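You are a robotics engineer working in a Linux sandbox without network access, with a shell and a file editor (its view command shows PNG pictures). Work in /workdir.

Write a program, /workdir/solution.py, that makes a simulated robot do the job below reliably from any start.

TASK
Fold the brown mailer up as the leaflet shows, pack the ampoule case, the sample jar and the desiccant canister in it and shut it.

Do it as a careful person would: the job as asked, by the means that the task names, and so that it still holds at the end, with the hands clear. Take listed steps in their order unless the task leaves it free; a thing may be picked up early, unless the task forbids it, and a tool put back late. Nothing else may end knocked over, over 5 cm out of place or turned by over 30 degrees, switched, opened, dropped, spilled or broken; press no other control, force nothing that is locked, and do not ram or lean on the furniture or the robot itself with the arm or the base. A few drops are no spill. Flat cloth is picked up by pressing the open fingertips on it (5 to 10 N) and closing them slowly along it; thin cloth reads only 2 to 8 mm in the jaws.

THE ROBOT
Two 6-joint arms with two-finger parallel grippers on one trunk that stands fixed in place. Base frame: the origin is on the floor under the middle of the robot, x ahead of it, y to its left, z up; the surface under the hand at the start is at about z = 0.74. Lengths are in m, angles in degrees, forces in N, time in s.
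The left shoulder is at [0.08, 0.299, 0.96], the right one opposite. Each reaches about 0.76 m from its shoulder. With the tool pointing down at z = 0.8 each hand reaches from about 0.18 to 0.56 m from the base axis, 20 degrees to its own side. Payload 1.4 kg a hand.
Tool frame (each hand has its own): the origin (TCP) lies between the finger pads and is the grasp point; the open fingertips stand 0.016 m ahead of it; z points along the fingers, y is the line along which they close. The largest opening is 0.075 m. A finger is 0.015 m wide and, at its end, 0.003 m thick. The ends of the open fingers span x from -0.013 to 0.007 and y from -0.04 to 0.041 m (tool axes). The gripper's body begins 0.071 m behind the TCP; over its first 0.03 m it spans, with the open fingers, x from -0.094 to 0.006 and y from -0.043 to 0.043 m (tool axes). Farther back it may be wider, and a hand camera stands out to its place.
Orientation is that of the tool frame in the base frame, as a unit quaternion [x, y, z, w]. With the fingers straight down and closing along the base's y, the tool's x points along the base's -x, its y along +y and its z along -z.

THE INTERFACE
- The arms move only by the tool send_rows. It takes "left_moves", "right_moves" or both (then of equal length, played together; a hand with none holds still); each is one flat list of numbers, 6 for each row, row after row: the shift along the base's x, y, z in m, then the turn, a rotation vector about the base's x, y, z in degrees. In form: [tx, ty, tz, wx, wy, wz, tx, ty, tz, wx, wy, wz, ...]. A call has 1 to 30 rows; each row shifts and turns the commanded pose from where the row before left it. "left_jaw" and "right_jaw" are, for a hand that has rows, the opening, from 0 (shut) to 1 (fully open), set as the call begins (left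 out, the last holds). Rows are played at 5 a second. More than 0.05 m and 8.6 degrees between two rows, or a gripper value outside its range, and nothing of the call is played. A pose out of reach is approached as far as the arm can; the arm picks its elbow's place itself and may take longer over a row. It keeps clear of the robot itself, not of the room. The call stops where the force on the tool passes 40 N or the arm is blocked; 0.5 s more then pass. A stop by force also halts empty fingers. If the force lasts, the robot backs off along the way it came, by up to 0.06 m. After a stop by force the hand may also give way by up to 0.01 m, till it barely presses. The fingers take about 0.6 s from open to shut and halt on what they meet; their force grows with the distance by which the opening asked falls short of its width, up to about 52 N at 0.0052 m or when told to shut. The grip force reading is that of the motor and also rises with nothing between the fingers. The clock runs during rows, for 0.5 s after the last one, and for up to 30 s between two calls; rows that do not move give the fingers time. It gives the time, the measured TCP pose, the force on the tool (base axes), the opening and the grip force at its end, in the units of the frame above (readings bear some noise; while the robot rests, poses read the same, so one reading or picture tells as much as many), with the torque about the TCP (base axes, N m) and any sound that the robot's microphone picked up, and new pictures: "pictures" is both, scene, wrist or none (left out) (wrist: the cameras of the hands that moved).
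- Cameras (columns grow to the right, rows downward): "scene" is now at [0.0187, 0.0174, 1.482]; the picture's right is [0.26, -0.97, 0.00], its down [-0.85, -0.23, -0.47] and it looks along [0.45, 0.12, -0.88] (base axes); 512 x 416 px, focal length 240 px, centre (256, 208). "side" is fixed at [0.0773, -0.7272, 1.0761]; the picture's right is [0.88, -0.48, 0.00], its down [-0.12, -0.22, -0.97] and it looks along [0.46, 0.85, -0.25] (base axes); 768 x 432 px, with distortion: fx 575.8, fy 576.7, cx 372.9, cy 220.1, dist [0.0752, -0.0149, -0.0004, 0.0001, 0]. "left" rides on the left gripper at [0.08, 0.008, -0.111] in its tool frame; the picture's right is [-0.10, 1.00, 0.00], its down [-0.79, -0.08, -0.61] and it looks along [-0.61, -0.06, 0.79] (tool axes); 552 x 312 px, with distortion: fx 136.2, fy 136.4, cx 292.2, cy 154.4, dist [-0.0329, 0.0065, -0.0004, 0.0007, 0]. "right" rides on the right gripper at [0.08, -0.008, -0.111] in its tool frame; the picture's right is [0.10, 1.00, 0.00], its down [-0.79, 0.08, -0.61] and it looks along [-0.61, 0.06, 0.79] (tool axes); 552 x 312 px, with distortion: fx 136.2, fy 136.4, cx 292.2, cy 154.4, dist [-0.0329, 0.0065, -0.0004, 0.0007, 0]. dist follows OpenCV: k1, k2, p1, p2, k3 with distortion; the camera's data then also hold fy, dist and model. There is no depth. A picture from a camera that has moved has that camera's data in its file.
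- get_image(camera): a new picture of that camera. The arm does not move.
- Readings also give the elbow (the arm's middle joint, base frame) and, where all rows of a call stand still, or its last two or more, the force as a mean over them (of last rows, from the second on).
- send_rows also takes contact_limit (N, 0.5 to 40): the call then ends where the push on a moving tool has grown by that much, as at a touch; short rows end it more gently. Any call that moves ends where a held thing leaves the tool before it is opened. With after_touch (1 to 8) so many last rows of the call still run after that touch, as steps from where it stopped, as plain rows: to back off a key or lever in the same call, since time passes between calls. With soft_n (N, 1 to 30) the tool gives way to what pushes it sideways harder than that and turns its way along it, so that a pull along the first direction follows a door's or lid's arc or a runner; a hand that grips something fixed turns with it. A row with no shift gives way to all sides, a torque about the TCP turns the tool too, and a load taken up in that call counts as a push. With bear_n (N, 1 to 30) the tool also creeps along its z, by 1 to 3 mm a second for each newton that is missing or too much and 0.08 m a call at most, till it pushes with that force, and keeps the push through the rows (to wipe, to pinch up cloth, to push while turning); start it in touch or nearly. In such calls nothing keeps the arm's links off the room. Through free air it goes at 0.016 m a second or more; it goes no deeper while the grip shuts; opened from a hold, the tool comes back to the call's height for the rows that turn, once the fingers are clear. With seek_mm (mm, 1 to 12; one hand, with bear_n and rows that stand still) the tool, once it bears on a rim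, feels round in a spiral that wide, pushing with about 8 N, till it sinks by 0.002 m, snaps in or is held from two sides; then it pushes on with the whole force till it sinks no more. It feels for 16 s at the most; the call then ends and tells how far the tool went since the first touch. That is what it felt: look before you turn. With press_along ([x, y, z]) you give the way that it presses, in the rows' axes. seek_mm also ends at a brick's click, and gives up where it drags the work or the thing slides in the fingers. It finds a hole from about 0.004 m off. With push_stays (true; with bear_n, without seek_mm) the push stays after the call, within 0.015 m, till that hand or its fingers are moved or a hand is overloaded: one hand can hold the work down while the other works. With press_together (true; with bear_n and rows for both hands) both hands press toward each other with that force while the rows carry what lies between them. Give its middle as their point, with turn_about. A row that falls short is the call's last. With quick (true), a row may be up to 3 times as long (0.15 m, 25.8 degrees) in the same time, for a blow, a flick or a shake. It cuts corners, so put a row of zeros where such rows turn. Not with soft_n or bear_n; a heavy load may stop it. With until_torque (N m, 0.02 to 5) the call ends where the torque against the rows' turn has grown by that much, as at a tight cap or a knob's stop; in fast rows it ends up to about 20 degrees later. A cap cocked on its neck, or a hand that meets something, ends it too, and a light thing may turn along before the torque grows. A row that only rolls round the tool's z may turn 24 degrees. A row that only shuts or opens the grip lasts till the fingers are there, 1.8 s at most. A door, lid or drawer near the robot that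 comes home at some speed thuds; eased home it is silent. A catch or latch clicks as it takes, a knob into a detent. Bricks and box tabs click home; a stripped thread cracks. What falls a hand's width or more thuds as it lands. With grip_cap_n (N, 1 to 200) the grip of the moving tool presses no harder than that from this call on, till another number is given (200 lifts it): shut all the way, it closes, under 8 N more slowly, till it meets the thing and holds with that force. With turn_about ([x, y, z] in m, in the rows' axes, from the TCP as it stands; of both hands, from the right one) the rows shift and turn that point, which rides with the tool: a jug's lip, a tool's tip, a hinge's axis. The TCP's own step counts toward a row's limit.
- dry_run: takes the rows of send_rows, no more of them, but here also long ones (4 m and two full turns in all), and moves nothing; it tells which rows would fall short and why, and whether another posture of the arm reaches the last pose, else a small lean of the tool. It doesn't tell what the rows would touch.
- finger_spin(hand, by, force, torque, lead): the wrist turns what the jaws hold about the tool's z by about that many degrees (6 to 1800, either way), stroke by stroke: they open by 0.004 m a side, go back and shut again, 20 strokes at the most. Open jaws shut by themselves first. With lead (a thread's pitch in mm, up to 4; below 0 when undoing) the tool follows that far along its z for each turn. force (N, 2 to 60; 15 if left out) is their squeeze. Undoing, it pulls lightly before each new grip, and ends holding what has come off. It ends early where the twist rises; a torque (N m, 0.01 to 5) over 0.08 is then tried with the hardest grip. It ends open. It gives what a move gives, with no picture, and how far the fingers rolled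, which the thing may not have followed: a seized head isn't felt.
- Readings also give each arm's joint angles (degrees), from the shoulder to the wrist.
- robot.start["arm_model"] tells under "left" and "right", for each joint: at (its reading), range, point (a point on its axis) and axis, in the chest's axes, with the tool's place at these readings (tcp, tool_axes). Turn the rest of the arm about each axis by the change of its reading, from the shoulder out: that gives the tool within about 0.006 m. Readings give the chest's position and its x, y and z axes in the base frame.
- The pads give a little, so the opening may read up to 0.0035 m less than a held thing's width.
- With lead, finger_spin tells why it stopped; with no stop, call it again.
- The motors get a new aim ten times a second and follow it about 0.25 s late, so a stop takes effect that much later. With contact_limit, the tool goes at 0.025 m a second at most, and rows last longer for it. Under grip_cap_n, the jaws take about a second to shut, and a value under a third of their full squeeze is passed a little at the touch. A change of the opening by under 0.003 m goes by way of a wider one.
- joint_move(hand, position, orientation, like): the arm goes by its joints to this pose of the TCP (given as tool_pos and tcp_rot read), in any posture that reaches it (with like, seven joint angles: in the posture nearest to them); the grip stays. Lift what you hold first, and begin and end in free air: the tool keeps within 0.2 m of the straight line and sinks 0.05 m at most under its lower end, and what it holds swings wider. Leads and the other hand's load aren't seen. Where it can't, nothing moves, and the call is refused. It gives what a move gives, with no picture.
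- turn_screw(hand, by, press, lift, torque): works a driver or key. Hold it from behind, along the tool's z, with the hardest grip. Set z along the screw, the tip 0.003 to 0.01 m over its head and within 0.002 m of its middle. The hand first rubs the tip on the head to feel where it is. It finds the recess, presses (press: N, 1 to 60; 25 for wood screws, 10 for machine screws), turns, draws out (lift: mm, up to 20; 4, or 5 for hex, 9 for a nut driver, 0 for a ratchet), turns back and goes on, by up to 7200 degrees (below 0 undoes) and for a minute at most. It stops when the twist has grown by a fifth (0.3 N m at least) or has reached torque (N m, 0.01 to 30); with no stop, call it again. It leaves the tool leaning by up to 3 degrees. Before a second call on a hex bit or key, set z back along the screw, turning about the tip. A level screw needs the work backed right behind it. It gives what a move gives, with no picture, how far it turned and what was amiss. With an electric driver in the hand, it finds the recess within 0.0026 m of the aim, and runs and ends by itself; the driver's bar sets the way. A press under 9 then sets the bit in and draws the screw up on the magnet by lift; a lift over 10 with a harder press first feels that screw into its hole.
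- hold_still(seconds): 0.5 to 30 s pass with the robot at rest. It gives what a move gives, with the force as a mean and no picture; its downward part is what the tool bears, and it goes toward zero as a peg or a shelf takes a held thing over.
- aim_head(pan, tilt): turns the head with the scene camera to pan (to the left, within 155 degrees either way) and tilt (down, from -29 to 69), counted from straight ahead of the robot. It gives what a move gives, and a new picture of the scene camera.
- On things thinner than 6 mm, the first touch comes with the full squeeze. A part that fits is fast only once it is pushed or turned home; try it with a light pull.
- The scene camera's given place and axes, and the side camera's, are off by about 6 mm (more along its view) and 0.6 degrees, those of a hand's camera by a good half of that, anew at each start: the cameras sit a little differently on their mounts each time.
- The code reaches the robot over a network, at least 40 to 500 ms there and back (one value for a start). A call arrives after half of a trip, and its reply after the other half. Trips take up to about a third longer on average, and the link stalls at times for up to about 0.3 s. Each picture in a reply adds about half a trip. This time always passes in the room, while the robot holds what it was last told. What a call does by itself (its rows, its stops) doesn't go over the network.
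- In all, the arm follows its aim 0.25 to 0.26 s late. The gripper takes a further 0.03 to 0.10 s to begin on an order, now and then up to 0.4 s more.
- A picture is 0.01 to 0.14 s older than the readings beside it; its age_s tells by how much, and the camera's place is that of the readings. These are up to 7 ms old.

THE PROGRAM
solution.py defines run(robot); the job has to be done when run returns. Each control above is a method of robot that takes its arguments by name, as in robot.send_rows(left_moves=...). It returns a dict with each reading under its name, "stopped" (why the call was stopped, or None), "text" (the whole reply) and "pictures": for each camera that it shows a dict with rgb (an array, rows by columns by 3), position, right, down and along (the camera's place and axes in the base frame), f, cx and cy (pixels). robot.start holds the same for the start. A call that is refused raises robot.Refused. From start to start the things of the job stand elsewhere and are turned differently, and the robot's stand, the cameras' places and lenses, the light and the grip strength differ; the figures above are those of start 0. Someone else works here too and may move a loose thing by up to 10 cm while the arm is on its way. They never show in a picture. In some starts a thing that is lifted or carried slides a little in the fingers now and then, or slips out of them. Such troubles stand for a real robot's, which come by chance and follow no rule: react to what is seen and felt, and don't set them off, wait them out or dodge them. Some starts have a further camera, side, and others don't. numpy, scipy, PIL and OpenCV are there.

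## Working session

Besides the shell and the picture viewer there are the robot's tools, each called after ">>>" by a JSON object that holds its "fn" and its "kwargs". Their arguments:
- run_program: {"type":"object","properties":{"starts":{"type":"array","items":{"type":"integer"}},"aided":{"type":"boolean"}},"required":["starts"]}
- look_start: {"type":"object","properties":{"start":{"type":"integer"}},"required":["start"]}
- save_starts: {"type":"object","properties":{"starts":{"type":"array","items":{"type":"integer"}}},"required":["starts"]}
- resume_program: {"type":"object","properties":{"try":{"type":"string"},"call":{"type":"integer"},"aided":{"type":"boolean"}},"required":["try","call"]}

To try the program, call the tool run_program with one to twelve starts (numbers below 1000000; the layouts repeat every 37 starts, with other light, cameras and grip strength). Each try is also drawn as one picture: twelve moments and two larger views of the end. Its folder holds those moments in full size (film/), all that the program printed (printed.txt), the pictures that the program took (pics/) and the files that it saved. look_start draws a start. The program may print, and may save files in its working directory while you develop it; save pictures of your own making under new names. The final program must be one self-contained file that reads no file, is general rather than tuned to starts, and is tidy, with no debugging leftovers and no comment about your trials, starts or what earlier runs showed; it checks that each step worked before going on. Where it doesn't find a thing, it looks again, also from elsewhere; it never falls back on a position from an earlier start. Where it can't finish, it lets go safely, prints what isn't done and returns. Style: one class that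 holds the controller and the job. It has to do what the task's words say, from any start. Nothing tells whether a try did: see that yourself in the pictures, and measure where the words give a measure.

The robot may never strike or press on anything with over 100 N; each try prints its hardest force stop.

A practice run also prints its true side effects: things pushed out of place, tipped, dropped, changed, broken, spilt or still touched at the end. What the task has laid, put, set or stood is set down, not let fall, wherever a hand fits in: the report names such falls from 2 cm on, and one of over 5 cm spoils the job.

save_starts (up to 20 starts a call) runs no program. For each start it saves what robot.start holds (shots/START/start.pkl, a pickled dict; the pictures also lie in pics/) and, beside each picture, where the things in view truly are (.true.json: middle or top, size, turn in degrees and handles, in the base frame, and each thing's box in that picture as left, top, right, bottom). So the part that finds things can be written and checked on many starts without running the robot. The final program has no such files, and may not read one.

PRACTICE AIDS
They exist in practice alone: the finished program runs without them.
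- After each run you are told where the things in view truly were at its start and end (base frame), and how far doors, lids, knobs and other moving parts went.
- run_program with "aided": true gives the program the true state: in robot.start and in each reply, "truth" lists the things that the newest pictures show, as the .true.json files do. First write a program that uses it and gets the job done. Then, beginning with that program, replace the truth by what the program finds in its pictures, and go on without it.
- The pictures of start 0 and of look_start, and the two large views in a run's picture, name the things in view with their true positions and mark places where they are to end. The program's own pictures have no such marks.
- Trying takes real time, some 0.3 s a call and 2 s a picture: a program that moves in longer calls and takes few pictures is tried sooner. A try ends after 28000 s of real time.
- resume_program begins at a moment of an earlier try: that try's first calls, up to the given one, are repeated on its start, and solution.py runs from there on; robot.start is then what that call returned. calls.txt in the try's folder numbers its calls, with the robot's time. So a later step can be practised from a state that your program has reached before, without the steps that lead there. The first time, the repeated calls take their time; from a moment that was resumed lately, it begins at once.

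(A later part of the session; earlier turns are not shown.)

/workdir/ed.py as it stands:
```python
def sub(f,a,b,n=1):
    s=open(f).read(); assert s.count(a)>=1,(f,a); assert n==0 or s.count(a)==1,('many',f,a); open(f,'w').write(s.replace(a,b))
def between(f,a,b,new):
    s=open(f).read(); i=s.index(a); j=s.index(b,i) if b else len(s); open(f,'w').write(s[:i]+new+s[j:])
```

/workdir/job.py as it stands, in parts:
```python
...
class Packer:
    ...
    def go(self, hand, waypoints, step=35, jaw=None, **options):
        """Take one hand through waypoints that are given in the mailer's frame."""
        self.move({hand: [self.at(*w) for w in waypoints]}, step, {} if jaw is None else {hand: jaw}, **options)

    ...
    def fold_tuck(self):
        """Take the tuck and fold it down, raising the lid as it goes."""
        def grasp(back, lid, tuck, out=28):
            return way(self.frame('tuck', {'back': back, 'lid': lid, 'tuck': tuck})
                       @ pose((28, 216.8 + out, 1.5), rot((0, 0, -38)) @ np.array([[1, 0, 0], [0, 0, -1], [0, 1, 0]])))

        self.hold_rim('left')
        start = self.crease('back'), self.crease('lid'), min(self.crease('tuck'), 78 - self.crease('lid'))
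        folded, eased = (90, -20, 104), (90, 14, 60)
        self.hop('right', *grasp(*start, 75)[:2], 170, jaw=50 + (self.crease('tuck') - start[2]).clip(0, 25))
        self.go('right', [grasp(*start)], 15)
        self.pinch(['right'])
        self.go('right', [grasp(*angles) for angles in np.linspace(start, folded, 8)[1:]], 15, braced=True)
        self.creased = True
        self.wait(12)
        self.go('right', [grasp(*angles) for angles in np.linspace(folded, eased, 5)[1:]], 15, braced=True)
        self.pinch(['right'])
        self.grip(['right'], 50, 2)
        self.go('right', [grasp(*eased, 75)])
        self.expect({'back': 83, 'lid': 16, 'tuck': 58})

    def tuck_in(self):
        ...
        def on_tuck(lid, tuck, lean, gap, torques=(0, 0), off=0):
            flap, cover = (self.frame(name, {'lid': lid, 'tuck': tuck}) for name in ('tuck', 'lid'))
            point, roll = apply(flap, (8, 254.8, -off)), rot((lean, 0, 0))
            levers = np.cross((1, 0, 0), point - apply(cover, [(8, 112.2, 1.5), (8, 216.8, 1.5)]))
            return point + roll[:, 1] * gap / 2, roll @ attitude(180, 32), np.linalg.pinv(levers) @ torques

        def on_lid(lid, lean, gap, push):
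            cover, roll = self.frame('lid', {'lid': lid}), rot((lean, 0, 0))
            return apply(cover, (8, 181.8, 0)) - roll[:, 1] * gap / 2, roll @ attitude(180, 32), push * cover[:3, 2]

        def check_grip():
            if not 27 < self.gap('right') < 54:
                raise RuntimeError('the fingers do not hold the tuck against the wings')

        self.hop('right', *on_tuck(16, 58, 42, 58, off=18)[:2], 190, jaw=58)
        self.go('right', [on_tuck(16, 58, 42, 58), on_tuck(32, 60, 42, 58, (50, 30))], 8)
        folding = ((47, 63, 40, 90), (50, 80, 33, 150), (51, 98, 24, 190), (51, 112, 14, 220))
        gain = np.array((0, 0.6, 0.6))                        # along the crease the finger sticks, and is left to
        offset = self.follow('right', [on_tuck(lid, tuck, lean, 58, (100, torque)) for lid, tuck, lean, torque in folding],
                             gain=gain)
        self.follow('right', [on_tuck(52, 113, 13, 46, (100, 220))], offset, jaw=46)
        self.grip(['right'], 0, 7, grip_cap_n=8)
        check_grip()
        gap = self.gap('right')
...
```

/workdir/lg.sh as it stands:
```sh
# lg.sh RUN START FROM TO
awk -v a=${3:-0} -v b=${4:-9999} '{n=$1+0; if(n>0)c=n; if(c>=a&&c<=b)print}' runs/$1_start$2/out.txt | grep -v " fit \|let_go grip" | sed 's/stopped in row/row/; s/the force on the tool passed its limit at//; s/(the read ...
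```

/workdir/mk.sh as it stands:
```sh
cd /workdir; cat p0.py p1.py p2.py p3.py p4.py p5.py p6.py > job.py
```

>>> {"fn": "resume_program", "kwargs": {"try": "066_start0", "call": 289, "aided": true}}

```text
start 0: the program ran to its end; ended at 896 s after 82 calls; force stops 0; side effects: ampoule case was let fall 4 cm into its place; picture: runs/076_start0/film.png
truly, at the start (base frame, m): brown mailer middle [0.449, 0.107, 0.742], turned -72.0 degrees; ampoule case middle [0.337, -0.204, 0.749], turned 98.0 degrees; brown mailer inside top [0.453, 0.108, 0.743], turned -72.0 degrees; sample jar middle [0.33, 0.352, 0.752], turned -32.0 degrees; desiccant canister middle [0.508, 0.336, 0.748], turned 88.0 degrees; brown mailer right front ear middle [0.407, -0.026, 0.741], turned to -0.0 degrees (shut 90.0, open 0.0); brown mailer front wall middle [0.371, 0.082, 0.741], turned to 0.0 degrees (shut 90.0, open 0.0); brown mailer left inner wall middle [0.391, 0.285, 0.742], turned to 0.0 degrees (shut 90.0, open 0.0); brown mailer left wall top middle [0.401, 0.254, 0.742], turned to -0.0 degrees (shut 90.0, open 0.0); brown mailer left front ear middle [0.336, 0.19, 0.741], turned to -0.0 degrees (shut 90.0, open 0.0); brown mailer right outer wall middle [0.487, -0.009, 0.742], turned to 0.0 degrees (shut 90.0, open 0.0); brown mailer left outer wall middle [0.411, 0.224, 0.742], turned to -0.0 degrees (shut 90.0, open 0.0); brown mailer right wall top middle [0.497, -0.04, 0.742], turned to 0.0 degrees (shut 90.0, open 0.0); brown mailer right inner wall middle [0.507, -0.07, 0.742], turned to 0.0 degrees (shut 90.0, open 0.0); brown mailer left back ear middle [0.492, 0.241, 0.742], turned to 0.0 degrees (shut 90.0, open 0.0); brown mailer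 right back ear middle [0.562, 0.025, 0.742], turned to 0.0 degrees (shut 90.0, open 0.0)
truly, at the end (base frame, m): brown mailer middle [0.445, 0.105, 0.741], turned -88.0 degrees; ampoule case middle [0.429, -0.007, 0.749], turned -1.0 degrees; brown mailer left wall top middle [0.443, 0.195, 0.799], turned to 92.9 degrees (shut 90.0, open 0.0); brown mailer right wall top middle [0.448, 0.014, 0.8], turned to 85.9 degrees (shut 90.0, open 0.0); brown mailer left outer wall middle [0.443, 0.198, 0.771], turned to 89.5 degrees (shut 90.0, open 0.0); brown mailer left lid wing middle [0.45, 0.184, 0.776], turned to 98.3 degrees (shut 90.0, open 0.0); brown mailer left inner wall middle [0.443, 0.191, 0.771], turned to 86.3 degrees (shut 90.0, open 0.0); brown mailer left back ear middle [0.475, 0.196, 0.771], turned to 89.5 degrees (shut 90.0, open 0.0); brown mailer right outer wall middle [0.448, 0.011, 0.771], turned to 89.5 degrees (shut 90.0, open 0.0); brown mailer right lid wing middle [0.454, 0.026, 0.776], turned to 98.3 degrees (shut 90.0, open 0.0); brown mailer right inner wall middle [0.447, 0.018, 0.772], turned to 93.4 degrees (shut 90.0, open 0.0); brown mailer lid middle [0.452, 0.105, 0.797], turned to 97.3 degrees (shut 90.0, open 0.0); brown mailer tuck flap middle [0.397, 0.103, 0.769], turned to 81.6 degrees (shut 90.0, open 0.0); brown mailer front wall middle [0.391, 0.103, 0.77], turned to 90.0 degrees (shut 90.0, open 0.0); brown mailer back wall middle [0.502, 0.106, 0.771], turned to 85.2 degrees (shut 90.0, open 0.0); leaflet middle [0.818, -0.024, 0.873], turned -89.0 degrees
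truly, parts that move: brown mailer right front ear turns from 90 (shut) to 0 (open) degrees: -0 at the start, -0 to -0 on the way, -0 at the end; brown mailer front wall turns from 90 (shut) to 0 (open) degrees: 0 at the start, 0 to 90.1 on the way, 90 at the end; brown mailer left inner wall turns from 90 (shut) to 0 (open) degrees: 0 at the start, 0 to 98.5 on the way, 86.3 at the end; brown mailer left wall top turns from 90 (shut) to 0 (open) degrees: -0 at the start, -0 to 94.1 on the way, 92.9 at the end; brown mailer left front ear turns from 90 (shut) to 0 (open) degrees: -0 at the start, -0 to -0 on the way, -0 at the end; brown mailer right outer wall turns from 90 (shut) to 0 (open) degrees: 0 at the start, 0 to 90.5 on the way, 89.5 at the end; brown mailer left outer wall turns from 90 (shut) to 0 (open) degrees: -0 at the start, -0 to 90.5 on the way, 89.5 at the end; brown mailer right wall top turns from 90 (shut) to 0 (open) degrees: 0 at the start, 0 to 85.9 on the way, 85.9 at the end
```

```bash
cd /workdir; W=170 sh lg.sh 076 0 328 560 | sed 's/ jar=[^ ]*//; s/ can=[^ ]*//; s/ cas=[^ ]*//' | head -60
```

```text
328 SEE 447,108,-90 err 5,3,0 Lwin=103(98) Rwin=104(99) lid=-44(-43) s:316/357/416 l:140/146/349 r:167/194/389 2.1s 
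-- shutting the lid call 328 t=791 cpu=9
330 hold_rim/press L -89,-12,57 e1,-2,-7 F-1,-1,-26 
332 lower_lid R 57,163,126 e-1,-2,4 F0,1,0 
334 lower_lid R 60,-71,68 e2,0,-2 F0,0,-1 Rwin=98 tuck=1 M=442,105,-91/0
335 lower_lid R 108,0,185 e0,0,1 F0,0,0 lid=50 M=442,105,-90/0
337 SEARCH 450,110,-92
337 SEE 448,108,-90 err 6,3,0 lid=50(50) tuck=-1(1) s:342/365/389 l:57/118/275! r:190/216/345 2.5s 
-- shutting the lid call 337 t=819 cpu=12
339 fold_tuck R 29,-49,146 e1,-3,0 F-2,3,-2 g50 
340 fold_tuck/pinch grip 2.2 tuck=-1
341 fold_tuck R 27,60,163 e-1,-2,2 F0,1,0 g2 back=85 lid=-13 tuck=102
343 fold_tuck R 27,1,169 e-1,-1,0 F1,-1,1 g2 lid=19 tuck=59
344 fold_tuck/pinch grip 2.2 
345 fold_tuck grip 50.5 lid=12
346 fold_tuck R 27,-44,185 e-1,-1,3 F-1,2,0 g50 
348 tuck_in R 8,0,180 e0,-1,1 F-1,1,-2 g58 lid=29 tuck=64
349 tuck_in R 11,-18,151 e3,4,0 F-1,1,-2 g58 lid=45 tuck=69
350 tuck_in R 13,-17,130 e5,3,-2 F0,2,-2 g58 lid=51 tuck=80
351 tuck_in R 13,-10,117 e5,3,-2 F-1,4,-3 g58 lid=53 tuck=96
352 tuck_in R 12,2,106 e4,5,-3 F0,4,-2 g58 lid=43 tuck=116
353 STOP tuck_in row 1 (right hand): the held thing left the tool
354 tuck_in L -84,-12,56 e5,-1,-8 F-2,-2,-27 Linn=86 Lrim=94 lid=48 tuck=113 M=445,105,-89/0
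355 tuck_in R 12,-1,103 e4,9,-4 F0,3,-2 g46 tuck=116
355 tuck_in R 12,-1,103 e4,9,-4 F0,3,-2 g46 
356 tuck_in grip 44.6 
357 tuck_in R 10,-9,95 e2,6,-1 F0,2,-1 g44 lid=56
358 tuck_in R 12,-13,86 e4,8,2 F0,2,-2 g44 lid=63
359 tuck_in R 13,-17,76 e5,7,3 F-1,2,-2 g39 lid=72 M=445,105,-88/0
360 tuck_in R 12,-23,74 e4,1,-3 F1,-3,-1 g51 lid=75 tuck=97
361 tuck_in R 12,-30,67 e4,1,-11 F2,-3,0 g51 lid=89 tuck=90
362 tuck_in R 11,-34,61 e3,-1,-13 F2,-3,-3 g51 lid=97 tuck=82
365 leave_lid/release L -90,-25,83 e-1,-14,-11 F-1,1,2 Lrim=93
366 look_at_lid/stand_by L -173,-10,177 e-3,-9,-13 F1,-3,10 R 173,3,192 e2,2,2 F-1,0,-2 g51 
368 settle l 0,0,0 r 0,1,0 
371 SEE 451,107,-89 err 6,2,-1 lid=98(97) tuck=77(82) s:343/367/389 l:252/259/390 r:272/291/392 2.4s 
END call 371 t=896 cpu=15 
```

View /workdir/runs/076_start0/film.png

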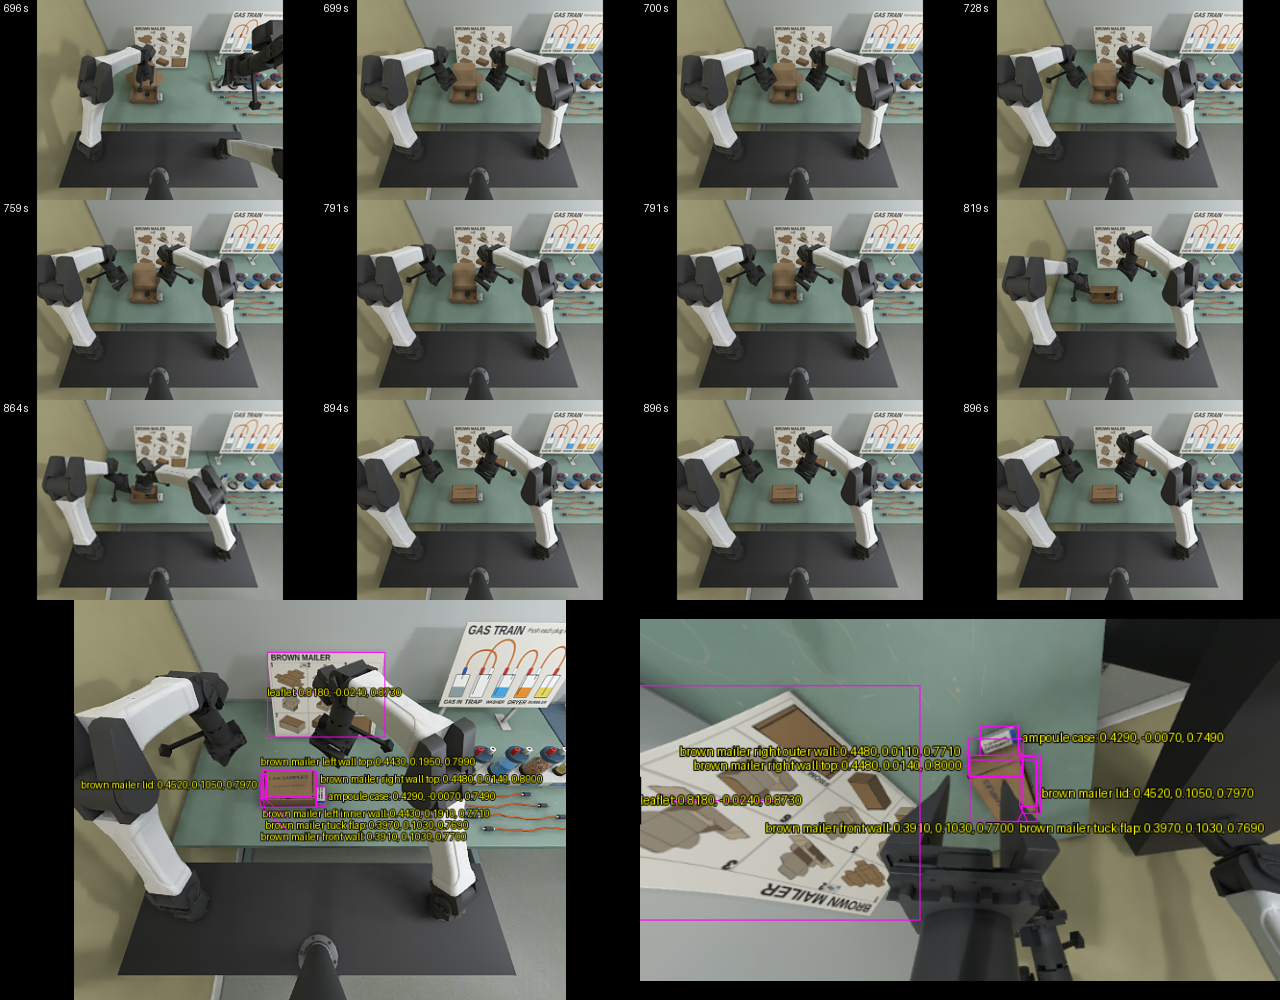

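```bash
cd /workdir; cat > e1.py <<'EOF'
from ed import *
sub('p6.py','''*on_tuck(16, 58, 42, 58, off=18)[:2], 190, jaw=58)
        self.go('right', [on_tuck(16, 58, 42, 58), on_tuck(32''','''*on_tuck(13, 58, 42, 58, off=18)[:2], 190, jaw=58)
        self.go('right', [on_tuck(13, 58, 42, 58), on_tuck(32''')
sub('p6.py',"{'back': 83, 'lid': 16, 'tuck': 58}","{'back': 83, 'lid': 13, 'tuck': 58}")
EOF
python e1.py; sh mk.sh; python -c "import job"; sed -n 200,215p p5.py; cp job.py old/job_077.py
```

```text
        """Carry the held thing at that height, stand it down where the pose says, and leave it."""
        self.fly({hand: shifted(tip, (0, 0, 25))}, height, again=0)
        self.check_hold(name, hand)
        self.move({hand: [(tip, FREE), (tip, np.array((0, 0, -3.0)))]}, 8, rest=2, again=0)
        self.things[name] = self.put[name] = standing(tip)
        self.move({hand: [(tip, FREE)]})
        self.grip([hand], THINGS[name][1] + 16, grip_cap_n=200)
        self.move({hand: [(shifted(tip, (0, 0, height)), FREE), (shifted(hovering(tip), (0, 0, height - 40)), FREE)]}, 25, pictures='both')

    def is_aside(self, name):
        """Whether a thing is out of the way of the work and in easy reach, or as nearly so as it could be put."""
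        place = self.things[name]
        return (self.charted(self.spare, [place])[0] > THINGS[name][0] / 2 + 6 and min(stretch(h, place) for h in HANDS) < 610
                or name in self.put and norm(place[:2] - self.put[name][:2]) < 15)

    def set_aside(self, name):
```

>>> {"fn": "run_program", "kwargs": {"starts": [38,39,41,42,43,44,45,46,47,48,50,51], "aided": true}}

```text
start 38: the program ran to its end; ended at 265 s after 97 calls; force stops 0; side effects: none; picture: runs/077_start38/film.png
truly, at the start (base frame, m): brown mailer middle [0.406, 0.099, 0.741], turned -155.0 degrees; ampoule case middle [0.383, -0.268, 0.749], turned -160.0 degrees; brown mailer inside top [0.408, 0.095, 0.743], turned -155.0 degrees; sample jar middle [0.364, 0.327, 0.752], turned -55.0 degrees; desiccant canister middle [0.453, 0.353, 0.748], turned 56.0 degrees; brown mailer right inner wall middle [0.237, 0.019, 0.741], turned to -0.0 degrees (shut 90.0, open 0.0); brown mailer right wall top middle [0.266, 0.033, 0.741], turned to -0.0 degrees (shut 90.0, open 0.0); brown mailer right back ear middle [0.338, -0.024, 0.741], turned to 0.0 degrees (shut 90.0, open 0.0); brown mailer right outer wall middle [0.295, 0.047, 0.741], turned to -0.0 degrees (shut 90.0, open 0.0); brown mailer right lid wing middle [0.383, -0.095, 0.741], turned to 0.0 degrees (shut 90.0, open 0.0); brown mailer right front ear middle [0.268, 0.124, 0.741], turned to -0.0 degrees (shut 90.0, open 0.0); brown mailer back wall middle [0.441, 0.023, 0.741], turned to -0.0 degrees (shut 90.0, open 0.0); brown mailer front wall middle [0.371, 0.173, 0.741], turned to 0.0 degrees (shut 90.0, open 0.0); brown mailer lid middle [0.476, -0.05, 0.741], turned to -0.0 degrees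 (shut 90.0, open 0.0); brown mailer left front ear middle [0.474, 0.221, 0.741], turned to -0.0 degrees (shut 90.0, open 0.0); brown mailer tuck flap middle [0.509, -0.121, 0.741], turned to -0.0 degrees (shut 90.0, open 0.0)
truly, at the end (base frame, m): brown mailer middle [0.369, 0.095, 0.742], turned -178.0 degrees; ampoule case middle [0.324, -0.355, 0.749], turned 168.0 degrees; brown mailer inside top [0.369, 0.091, 0.743], turned -178.0 degrees; sample jar middle [0.341, 0.353, 0.752], turned -48.0 degrees; desiccant canister middle [0.453, 0.353, 0.748], turned 56.0 degrees; brown mailer tuck flap middle [0.379, -0.134, 0.805], turned to 1.3 degrees (shut 90.0, open 0.0); brown mailer front wall middle [0.365, 0.177, 0.748], turned to 13.4 degrees (shut 90.0, open 0.0); brown mailer right front ear middle [0.252, 0.171, 0.748], turned to 0.4 degrees (shut 90.0, open 0.0); brown mailer left front ear middle [0.479, 0.181, 0.748], turned to 0.1 degrees (shut 90.0, open 0.0); brown mailer right lid wing middle [0.273, -0.068, 0.772], turned to 0.1 degrees (shut 90.0, open 0.0); brown mailer lid middle [0.376, -0.064, 0.772], turned to 15.8 degrees (shut 90.0, open 0.0); hose plug middle [0.44, -0.455, 0.747], turned -180.0 degrees; hose plug middle [0.395, -0.495, 0.747], turned -180.0 degrees; brown mailer right outer wall middle [0.247, 0.09, 0.742], turned to 0.7 degrees (shut 90.0, open 0.0); brown mailer right wall top middle [0.214, 0.089, 0.742], turned to -1.6 degrees (shut 90.0, open 0.0); hose plug middle [0.35, -0.54, 0.747], turned -180.0 degrees
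truly, parts that move: brown mailer right inner wall turns from 90 (shut) to 0 (open) degrees: -0 at the start, -1.6 to -0 on the way, -1.6 at the end; brown mailer right wall top turns from 90 (shut) to 0 (open) degrees: -0 at the start, -9.4 to -0 on the way, -1.6 at the end; brown mailer right back ear turns from 90 (shut) to 0 (open) degrees: 0 at the start, 0 to 0.1 on the way, 0.1 at the end; brown mailer right outer wall turns from 90 (shut) to 0 (open) degrees: -0 at the start, -0 to 2.5 on the way, 0.7 at the end; brown mailer right lid wing turns from 90 (shut) to 0 (open) degrees: 0 at the start, 0 to 0.1 on the way, 0.1 at the end; brown mailer right front ear turns from 90 (shut) to 0 (open) degrees: -0 at the start, -0 to 0.4 on the way, 0.4 at the end; brown mailer back wall turns from 90 (shut) to 0 (open) degrees: -0 at the start, -1.3 to 29 on the way, 8.7 at the end; brown mailer front wall turns from 90 (shut) to 0 (open) degrees: 0 at the start, 0 to 40 on the way, 13.4 at the end
Gave up: could not manage the front wall. Not done: raising the front and back walls, turning the mailer, folding in the ears and locking the sides, packing the things, folding the wings, shutting the lid.

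start 39: the program ran to its end; ended at 1006 s after 415 calls; force stops 0; side effects: none; picture: runs/077_start39/film.png
truly, at the start (base frame, m): brown mailer middle [0.396, 0.019, 0.741], turned -162.0 degrees; ampoule case middle [0.266, -0.296, 0.749], turned 4.0 degrees; brown mailer inside top [0.397, 0.015, 0.743], turned -162.0 degrees; sample jar middle [0.36, 0.208, 0.752], turned -170.0 degrees; desiccant canister middle [0.32, 0.301, 0.748], turned -155.0 degrees; brown mailer right back ear middle [0.313, -0.094, 0.741], turned to 0.0 degrees (shut 90.0, open 0.0); brown mailer right outer wall middle [0.28, -0.019, 0.741], turned to -0.0 degrees (shut 90.0, open 0.0); brown mailer right wall top middle [0.249, -0.029, 0.741], turned to 0.0 degrees (shut 90.0, open 0.0); brown mailer right lid wing middle [0.349, -0.17, 0.741], turned to 0.0 degrees (shut 90.0, open 0.0); brown mailer back wall middle [0.422, -0.06, 0.741], turned to -0.0 degrees (shut 90.0, open 0.0); brown mailer right inner wall middle [0.218, -0.038, 0.741], turned to 0.0 degrees (shut 90.0, open 0.0); brown mailer lid middle [0.447, -0.138, 0.741], turned to -0.0 degrees (shut 90.0, open 0.0); brown mailer front wall middle [0.371, 0.098, 0.741], turned to 0.0 degrees (shut 90.0, open 0.0); brown mailer right front ear middle [0.263, 0.062, 0.741], turned to -0.0 degrees (shut 90.0, open 0.0); brown mailer tuck flap middle [0.471, -0.211, 0.741], turned to -0.0 degrees (shut 90.0, open 0.0); brown mailer left back ear middle [0.529, -0.024, 0.741], turned to 0.0 degrees (shut 90.0, open 0.0)
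truly, at the end (base frame, m): brown mailer middle [0.428, 0.052, 0.741], turned -88.0 degrees; ampoule case middle [0.431, 0.011, 0.752], turned 2.0 degrees; brown mailer inside top [0.432, 0.052, 0.743], turned -88.0 degrees; sample jar middle [0.443, 0.09, 0.755], turned -144.0 degrees; desiccant canister middle [0.409, 0.061, 0.751], turned -153.0 degrees; brown mailer left wall top middle [0.426, 0.143, 0.8], turned to 86.6 degrees (shut 90.0, open 0.0); brown mailer left front ear middle [0.395, 0.142, 0.769], turned to 89.6 degrees (shut 90.0, open 0.0); brown mailer left outer wall middle [0.426, 0.146, 0.771], turned to 89.5 degrees (shut 90.0, open 0.0); brown mailer left inner wall middle [0.426, 0.139, 0.771], turned to 92.7 degrees (shut 90.0, open 0.0); brown mailer left lid wing middle [0.434, 0.132, 0.776], turned to 97.1 degrees (shut 90.0, open 0.0); brown mailer left back ear middle [0.459, 0.143, 0.771], turned to 89.7 degrees (shut 90.0, open 0.0); hose plug middle [0.39, -0.455, 0.747], turned -180.0 degrees; hose plug middle [0.345, -0.495, 0.747], turned -180.0 degrees; brown mailer lid middle [0.436, 0.053, 0.797], turned to 98.4 degrees (shut 90.0, open 0.0); brown mailer right wall top middle [0.431, -0.038, 0.8], turned to 81.3 degrees (shut 90.0, open 0.0); brown mailer front wall middle [0.374, 0.051, 0.77], turned to 89.5 degrees (shut 90.0, open 0.0)
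truly, parts that move: brown mailer right back ear turns from 90 (shut) to 0 (open) degrees: 0 at the start, -76.6 to 164.7 on the way, 89.5 at the end; brown mailer right outer wall turns from 90 (shut) to 0 (open) degrees: -0 at the start, -0 to 90.5 on the way, 89.6 at the end; brown mailer right wall top turns from 90 (shut) to 0 (open) degrees: 0 at the start, 0 to 99.3 on the way, 81.3 at the end; brown mailer right lid wing turns from 90 (shut) to 0 (open) degrees: 0 at the start, 0 to 172 on the way, 98.4 at the end; brown mailer back wall turns from 90 (shut) to 0 (open) degrees: -0 at the start, -1.3 to 160.4 on the way, 84.1 at the end; brown mailer right inner wall turns from 90 (shut) to 0 (open) degrees: 0 at the start, 0 to 110.7 on the way, 97.9 at the end; brown mailer lid turns from 90 (shut) to 0 (open) degrees: -0 at the start, -86.5 to 98.4 on the way, 98.4 at the end; brown mailer front wall turns from 90 (shut) to 0 (open) degrees: 0 at the start, 0 to 160.3 on the way, 89.5 at the end
Setback with the front wall: stopped in row 7 (right hand): the arm was blocked; the commanded pose is now the measured one
Setback with creasing the wings: the fingers did not meet the card
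The mailer is folded, packed and shut.

start 41: the program ran to its end; ended at 1068 s after 394 calls; force stops 1, the hardest at 40 N; side effects: none; picture: runs/077_start41/film.png
truly, at the start (base frame, m): brown mailer middle [0.4, 0.141, 0.741], turned -127.0 degrees; ampoule case middle [0.339, -0.183, 0.749], turned 82.0 degrees; brown mailer inside top [0.403, 0.138, 0.743], turned -127.0 degrees; sample jar middle [0.389, 0.353, 0.752], turned 99.0 degrees; desiccant canister middle [0.299, 0.306, 0.748], turned 61.0 degrees; brown mailer right inner wall middle [0.289, -0.009, 0.741], turned to 0.0 degrees (shut 90.0, open 0.0); brown mailer right wall top middle [0.308, 0.016, 0.741], turned to 0.0 degrees (shut 90.0, open 0.0); brown mailer right outer wall middle [0.327, 0.042, 0.741], turned to -0.0 degrees (shut 90.0, open 0.0); brown mailer right front ear middle [0.267, 0.098, 0.741], turned to -0.0 degrees (shut 90.0, open 0.0); brown mailer right back ear middle [0.398, 0.001, 0.741], turned to 0.0 degrees (shut 90.0, open 0.0); brown mailer front wall middle [0.334, 0.19, 0.741], turned to 0.0 degrees (shut 90.0, open 0.0); brown mailer left front ear middle [0.402, 0.281, 0.741], turned to -0.0 degrees (shut 90.0, open 0.0); brown mailer right lid wing middle [0.471, -0.041, 0.741], turned to 0.0 degrees (shut 90.0, open 0.0); brown mailer back wall middle [0.467, 0.091, 0.741], turned to -0.0 degrees (shut 90.0, open 0.0); brown mailer left outer wall middle [0.473, 0.239, 0.741], turned to -0.0 degrees (shut 90.0, open 0.0); brown mailer left wall top middle [0.493, 0.265, 0.741], turned to 0.0 degrees (shut 90.0, open 0.0)
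truly, at the end (base frame, m): brown mailer middle [0.448, 0.049, 0.741], turned -85.0 degrees; ampoule case middle [0.451, 0.008, 0.752], turned 5.0 degrees; brown mailer inside top [0.452, 0.049, 0.743], turned -85.0 degrees; sample jar middle [0.463, 0.091, 0.755], turned 96.0 degrees; brown mailer left wall top middle [0.441, 0.139, 0.8], turned to 80.9 degrees (shut 90.0, open 0.0); hose plug middle [0.39, -0.405, 0.747], turned -180.0 degrees; brown mailer left front ear middle [0.411, 0.136, 0.769], turned to 89.5 degrees (shut 90.0, open 0.0); brown mailer left outer wall middle [0.441, 0.142, 0.771], turned to 89.6 degrees (shut 90.0, open 0.0); brown mailer left inner wall middle [0.441, 0.135, 0.772], turned to 98.3 degrees (shut 90.0, open 0.0); hose plug middle [0.345, -0.445, 0.747], turned -180.0 degrees; brown mailer left lid wing middle [0.45, 0.128, 0.776], turned to 98.4 degrees (shut 90.0, open 0.0); brown mailer left back ear middle [0.474, 0.141, 0.771], turned to 89.4 degrees (shut 90.0, open 0.0); hose plug middle [0.3, -0.49, 0.747], turned -180.0 degrees; brown mailer lid middle [0.456, 0.049, 0.797], turned to 98.6 degrees (shut 90.0, open 0.0); brown mailer right wall top middle [0.456, -0.041, 0.8], turned to 81.1 degrees (shut 90.0, open 0.0); brown mailer front wall middle [0.395, 0.044, 0.77], turned to 90.0 degrees (shut 90.0, open 0.0)
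truly, parts that move: brown mailer right inner wall turns from 90 (shut) to 0 (open) degrees: 0 at the start, 0 to 110.6 on the way, 98.1 at the end; brown mailer right wall top turns from 90 (shut) to 0 (open) degrees: 0 at the start, 0 to 99.4 on the way, 81.1 at the end; brown mailer right outer wall turns from 90 (shut) to 0 (open) degrees: -0 at the start, -0 to 90.4 on the way, 89.6 at the end; brown mailer right front ear turns from 90 (shut) to 0 (open) degrees: -0 at the start, -76.7 to 150.8 on the way, 89.5 at the end; brown mailer right back ear turns from 90 (shut) to 0 (open) degrees: 0 at the start, -77.4 to 167.8 on the way, 89.6 at the end; brown mailer front wall turns from 90 (shut) to 0 (open) degrees: 0 at the start, 0 to 160.5 on the way, 90 at the end; brown mailer left front ear turns from 90 (shut) to 0 (open) degrees: -0 at the start, -76.7 to 164 on the way, 89.5 at the end; brown mailer right lid wing turns from 90 (shut) to 0 (open) degrees: 0 at the start, 0 to 172 on the way, 99 at the end
Setback with the front wall: stopped in row 7 (right hand): the arm was blocked; the commanded pose is now the measured one
Setback with shutting the lid: stopped in row 2 (left hand): the force on the tool passed its limit at 40 N (the readings are from after the stop); the commanded pose is now the measured one
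The mailer is folded, packed and shut.

start 42: the program ran to its end; ended at 105 s after 31 calls; force stops 0; side effects: none; picture: runs/077_start42/film.png
truly, at the start (base frame, m): brown mailer middle [0.473, 0.123, 0.741], turned -97.0 degrees; ampoule case middle [0.564, -0.133, 0.749], turned 84.0 degrees; brown mailer inside top [0.477, 0.123, 0.743], turned -97.0 degrees; sample jar middle [0.513, 0.412, 0.752], turned 25.0 degrees; desiccant canister middle [0.652, 0.407, 0.748], turned 19.0 degrees; brown mailer right front ear middle [0.378, 0.021, 0.741], turned to -0.0 degrees (shut 90.0, open 0.0); brown mailer left front ear middle [0.407, 0.246, 0.741], turned to -0.0 degrees (shut 90.0, open 0.0); brown mailer front wall middle [0.391, 0.134, 0.741], turned to 0.0 degrees (shut 90.0, open 0.0); brown mailer right wall top middle [0.454, -0.03, 0.741], turned to 0.0 degrees (shut 90.0, open 0.0); brown mailer right outer wall middle [0.458, 0.002, 0.741], turned to -0.0 degrees (shut 90.0, open 0.0); brown mailer left wall top middle [0.493, 0.277, 0.741], turned to 0.0 degrees (shut 90.0, open 0.0); brown mailer right inner wall middle [0.45, -0.062, 0.741], turned to 0.0 degrees (shut 90.0, open 0.0); brown mailer left outer wall middle [0.489, 0.245, 0.741], turned to -0.0 degrees (shut 90.0, open 0.0); brown mailer left inner wall middle [0.497, 0.308, 0.741], turned to 0.0 degrees (shut 90.0, open 0.0); brown mailer right back ear middle [0.54, 0.0, 0.741], turned to 0.0 degrees (shut 90.0, open 0.0); brown mailer left back ear middle [0.569, 0.226, 0.741], turned to 0.0 degrees (shut 90.0, open 0.0)
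truly, at the end (base frame, m): brown mailer middle [0.443, 0.097, 0.742], turned -144.0 degrees; ampoule case middle [0.531, -0.322, 0.749], turned -3.0 degrees; brown mailer inside top [0.445, 0.093, 0.743], turned -144.0 degrees; sample jar middle [0.513, 0.412, 0.752], turned 25.0 degrees; desiccant canister middle [0.652, 0.407, 0.748], turned 19.0 degrees; brown mailer right front ear middle [0.303, 0.096, 0.739], turned to -5.3 degrees (shut 90.0, open 0.0); brown mailer right outer wall middle [0.343, 0.025, 0.742], turned to 0.2 degrees (shut 90.0, open 0.0); brown mailer right wall top middle [0.317, 0.006, 0.742], turned to 0.6 degrees (shut 90.0, open 0.0); brown mailer right inner wall middle [0.291, -0.013, 0.742], turned to -0.0 degrees (shut 90.0, open 0.0); brown mailer left outer wall middle [0.542, 0.168, 0.742], turned to 0.0 degrees (shut 90.0, open 0.0); brown mailer left wall top middle [0.568, 0.187, 0.742], turned to 0.4 degrees (shut 90.0, open 0.0); brown mailer front wall middle [0.394, 0.164, 0.742], turned to 0.0 degrees (shut 90.0, open 0.0); brown mailer left inner wall middle [0.594, 0.206, 0.742], turned to -0.0 degrees (shut 90.0, open 0.0); brown mailer left back ear middle [0.583, 0.097, 0.742], turned to 0.1 degrees (shut 90.0, open 0.0); brown mailer left front ear middle [0.487, 0.229, 0.742], turned to 0.1 degrees (shut 90.0, open 0.0); brown mailer right back ear middle [0.398, -0.036, 0.742], turned to 0.1 degrees (shut 90.0, open 0.0)
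truly, parts that move: brown mailer right front ear turns from 90 (shut) to 0 (open) degrees: -0 at the start, -17.6 to -0 on the way, -5.3 at the end; brown mailer left front ear turns from 90 (shut) to 0 (open) degrees: -0 at the start, -0 to 0.1 on the way, 0.1 at the end; brown mailer front wall turns from 90 (shut) to 0 (open) degrees: 0 at the start, 0 to 0 on the way, 0 at the end; brown mailer right wall top turns from 90 (shut) to 0 (open) degrees: 0 at the start, 0 to 0.6 on the way, 0.6 at the end; brown mailer right outer wall turns from 90 (shut) to 0 (open) degrees: -0 at the start, -0 to 0.2 on the way, 0.2 at the end; brown mailer left wall top turns from 90 (shut) to 0 (open) degrees: 0 at the start, 0 to 0.4 on the way, 0.4 at the end; brown mailer right inner wall turns from 90 (shut) to 0 (open) degrees: 0 at the start, 0 to 0 on the way, -0 at the end; brown mailer left outer wall turns from 90 (shut) to 0 (open) degrees: -0 at the start, -0 to -0 on the way, 0 at the end
Setback with laying out the blank: the right hand fell short of its aim
Setback with laying out the blank: the left hand fell short of its aim
Setback with laying out the blank: the right hand fell short of its aim
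Gave up: lost track of laying out the blank. Not done: laying out the blank, raising the front and back walls, turning the mailer, folding in the ears and locking the sides, packing the things, folding the wings, shutting the lid.
The hands could not be taken clear: the left hand fell short of its aim.

start 43: the program ran to its end; ended at 813 s after 350 calls; force stops 1, the hardest at 40 N; side effects: none; picture: runs/077_start43/film.png
truly, at the start (base frame, m): brown mailer middle [0.247, 0.033, 0.741], turned -111.0 degrees; ampoule case middle [0.232, -0.244, 0.749], turned -32.0 degrees; brown mailer inside top [0.251, 0.032, 0.743], turned -111.0 degrees; sample jar middle [0.187, 0.215, 0.752], turned 166.0 degrees; desiccant canister middle [0.316, 0.301, 0.748], turned 20.0 degrees; brown mailer right back ear middle [0.283, -0.102, 0.741], turned to 0.0 degrees (shut 90.0, open 0.0); brown mailer right outer wall middle [0.204, -0.081, 0.741], turned to -0.0 degrees (shut 90.0, open 0.0); brown mailer back wall middle [0.325, 0.004, 0.741], turned to -0.0 degrees (shut 90.0, open 0.0); brown mailer right wall top middle [0.192, -0.111, 0.741], turned to 0.0 degrees (shut 90.0, open 0.0); brown mailer right lid wing middle [0.365, -0.122, 0.741], turned to 0.0 degrees (shut 90.0, open 0.0); brown mailer right inner wall middle [0.181, -0.141, 0.741], turned to 0.0 degrees (shut 90.0, open 0.0); brown mailer left inner wall middle [0.314, 0.208, 0.741], turned to 0.0 degrees (shut 90.0, open 0.0); brown mailer lid middle [0.401, -0.025, 0.741], turned to -0.0 degrees (shut 90.0, open 0.0); brown mailer right front ear middle [0.131, -0.044, 0.741], turned to -0.0 degrees (shut 90.0, open 0.0); brown mailer left wall top middle [0.302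, 0.178, 0.741], turned to 0.0 degrees (shut 90.0, open 0.0); brown mailer front wall middle [0.17, 0.063, 0.741], turned to -0.0 degrees (shut 90.0, open 0.0)
truly, at the end (base frame, m): brown mailer middle [0.443, 0.062, 0.741], turned -92.0 degrees; ampoule case middle [0.444, 0.02, 0.752], turned -2.0 degrees; brown mailer inside top [0.447, 0.062, 0.743], turned -92.0 degrees; sample jar middle [0.46, 0.096, 0.755], turned 168.0 degrees; desiccant canister middle [0.42, 0.068, 0.751], turned 19.0 degrees; brown mailer left wall top middle [0.445, 0.152, 0.8], turned to 82.9 degrees (shut 90.0, open 0.0); brown mailer left lid wing middle [0.528, 0.153, 0.848], turned to 56.8 degrees (shut 90.0, open 0.0); brown mailer left front ear middle [0.415, 0.153, 0.769], turned to 89.5 degrees (shut 90.0, open 0.0); brown mailer left outer wall middle [0.445, 0.155, 0.771], turned to 89.6 degrees (shut 90.0, open 0.0); brown mailer left inner wall middle [0.445, 0.148, 0.772], turned to 96.4 degrees (shut 90.0, open 0.0); brown mailer left back ear middle [0.476, 0.151, 0.769], turned to 89.5 degrees (shut 90.0, open 0.0); hose plug middle [0.34, -0.455, 0.747], turned -180.0 degrees; brown mailer front wall middle [0.388, 0.064, 0.77], turned to 89.7 degrees (shut 90.0, open 0.0); hose plug middle [0.295, -0.495, 0.747], turned -180.0 degrees; brown mailer lid middle [0.537, 0.059, 0.834], turned to -48.7 degrees (shut 90.0, open 0.0); brown mailer right lid wing middle [0.523, -0.035, 0.847], turned to 53.2 degrees (shut 90.0, open 0.0)
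truly, parts that move: brown mailer right back ear turns from 90 (shut) to 0 (open) degrees: 0 at the start, -75.6 to 171.3 on the way, 89.5 at the end; brown mailer right outer wall turns from 90 (shut) to 0 (open) degrees: -0 at the start, -0 to 90.4 on the way, 89.6 at the end; brown mailer back wall turns from 90 (shut) to 0 (open) degrees: -0 at the start, -1.7 to 160.1 on the way, 89.6 at the end; brown mailer right wall top turns from 90 (shut) to 0 (open) degrees: 0 at the start, -3.7 to 99.4 on the way, 80.7 at the end; brown mailer right lid wing turns from 90 (shut) to 0 (open) degrees: 0 at the start, 0 to 107.5 on the way, 53.2 at the end; brown mailer right inner wall turns from 90 (shut) to 0 (open) degrees: 0 at the start, -1.5 to 110.8 on the way, 98.5 at the end; brown mailer left inner wall turns from 90 (shut) to 0 (open) degrees: 0 at the start, -0.1 to 110.7 on the way, 96.4 at the end; brown mailer lid turns from 90 (shut) to 0 (open) degrees: -0 at the start, -83.1 to 50.6 on the way, -48.7 at the end
Setback with creasing the wings: the fingers did not meet the card
Setback with creasing the wings: the fingers did not meet the card
Gave up: could not manage creasing the wings. Not done: folding the wings, shutting the lid.

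start 44: the program ran to its end; ended at 981 s after 392 calls; force stops 1, the hardest at 40 N; side effects: none; picture: runs/077_start44/film.png
truly, at the start (base frame, m): brown mailer middle [0.41, 0.084, 0.741], turned -114.0 degrees; ampoule case middle [0.628, -0.168, 0.749], turned -122.0 degrees; brown mailer inside top [0.414, 0.082, 0.743], turned -114.0 degrees; sample jar middle [0.462, 0.373, 0.752], turned 41.0 degrees; desiccant canister middle [0.391, 0.42, 0.748], turned 71.0 degrees; hose plug middle [0.445, -0.445, 0.747], turned -180.0 degrees; hose plug middle [0.4, -0.49, 0.747], turned -180.0 degrees; hose plug middle [0.355, -0.525, 0.747], turned -180.0 degrees; hose plug middle [0.49, -0.405, 0.747], turned -180.0 degrees; brown mailer left front ear middle [0.382, 0.221, 0.741], turned to -0.0 degrees (shut 90.0, open 0.0); brown mailer front wall middle [0.335, 0.118, 0.741], turned to 0.0 degrees (shut 90.0, open 0.0); brown mailer left outer wall middle [0.46, 0.196, 0.741], turned to -0.0 degrees (shut 90.0, open 0.0); brown mailer left wall top middle [0.473, 0.225, 0.741], turned to 0.0 degrees (shut 90.0, open 0.0); brown mailer left inner wall middle [0.486, 0.254, 0.741], turned to 0.0 degrees (shut 90.0, open 0.0); brown mailer right front ear middle [0.289, 0.013, 0.741], turned to -0.0 degrees (shut 90.0, open 0.0); brown mailer left back ear middle [0.531, 0.154, 0.741], turned to 0.0 degrees (shut 90.0, open 0.0)
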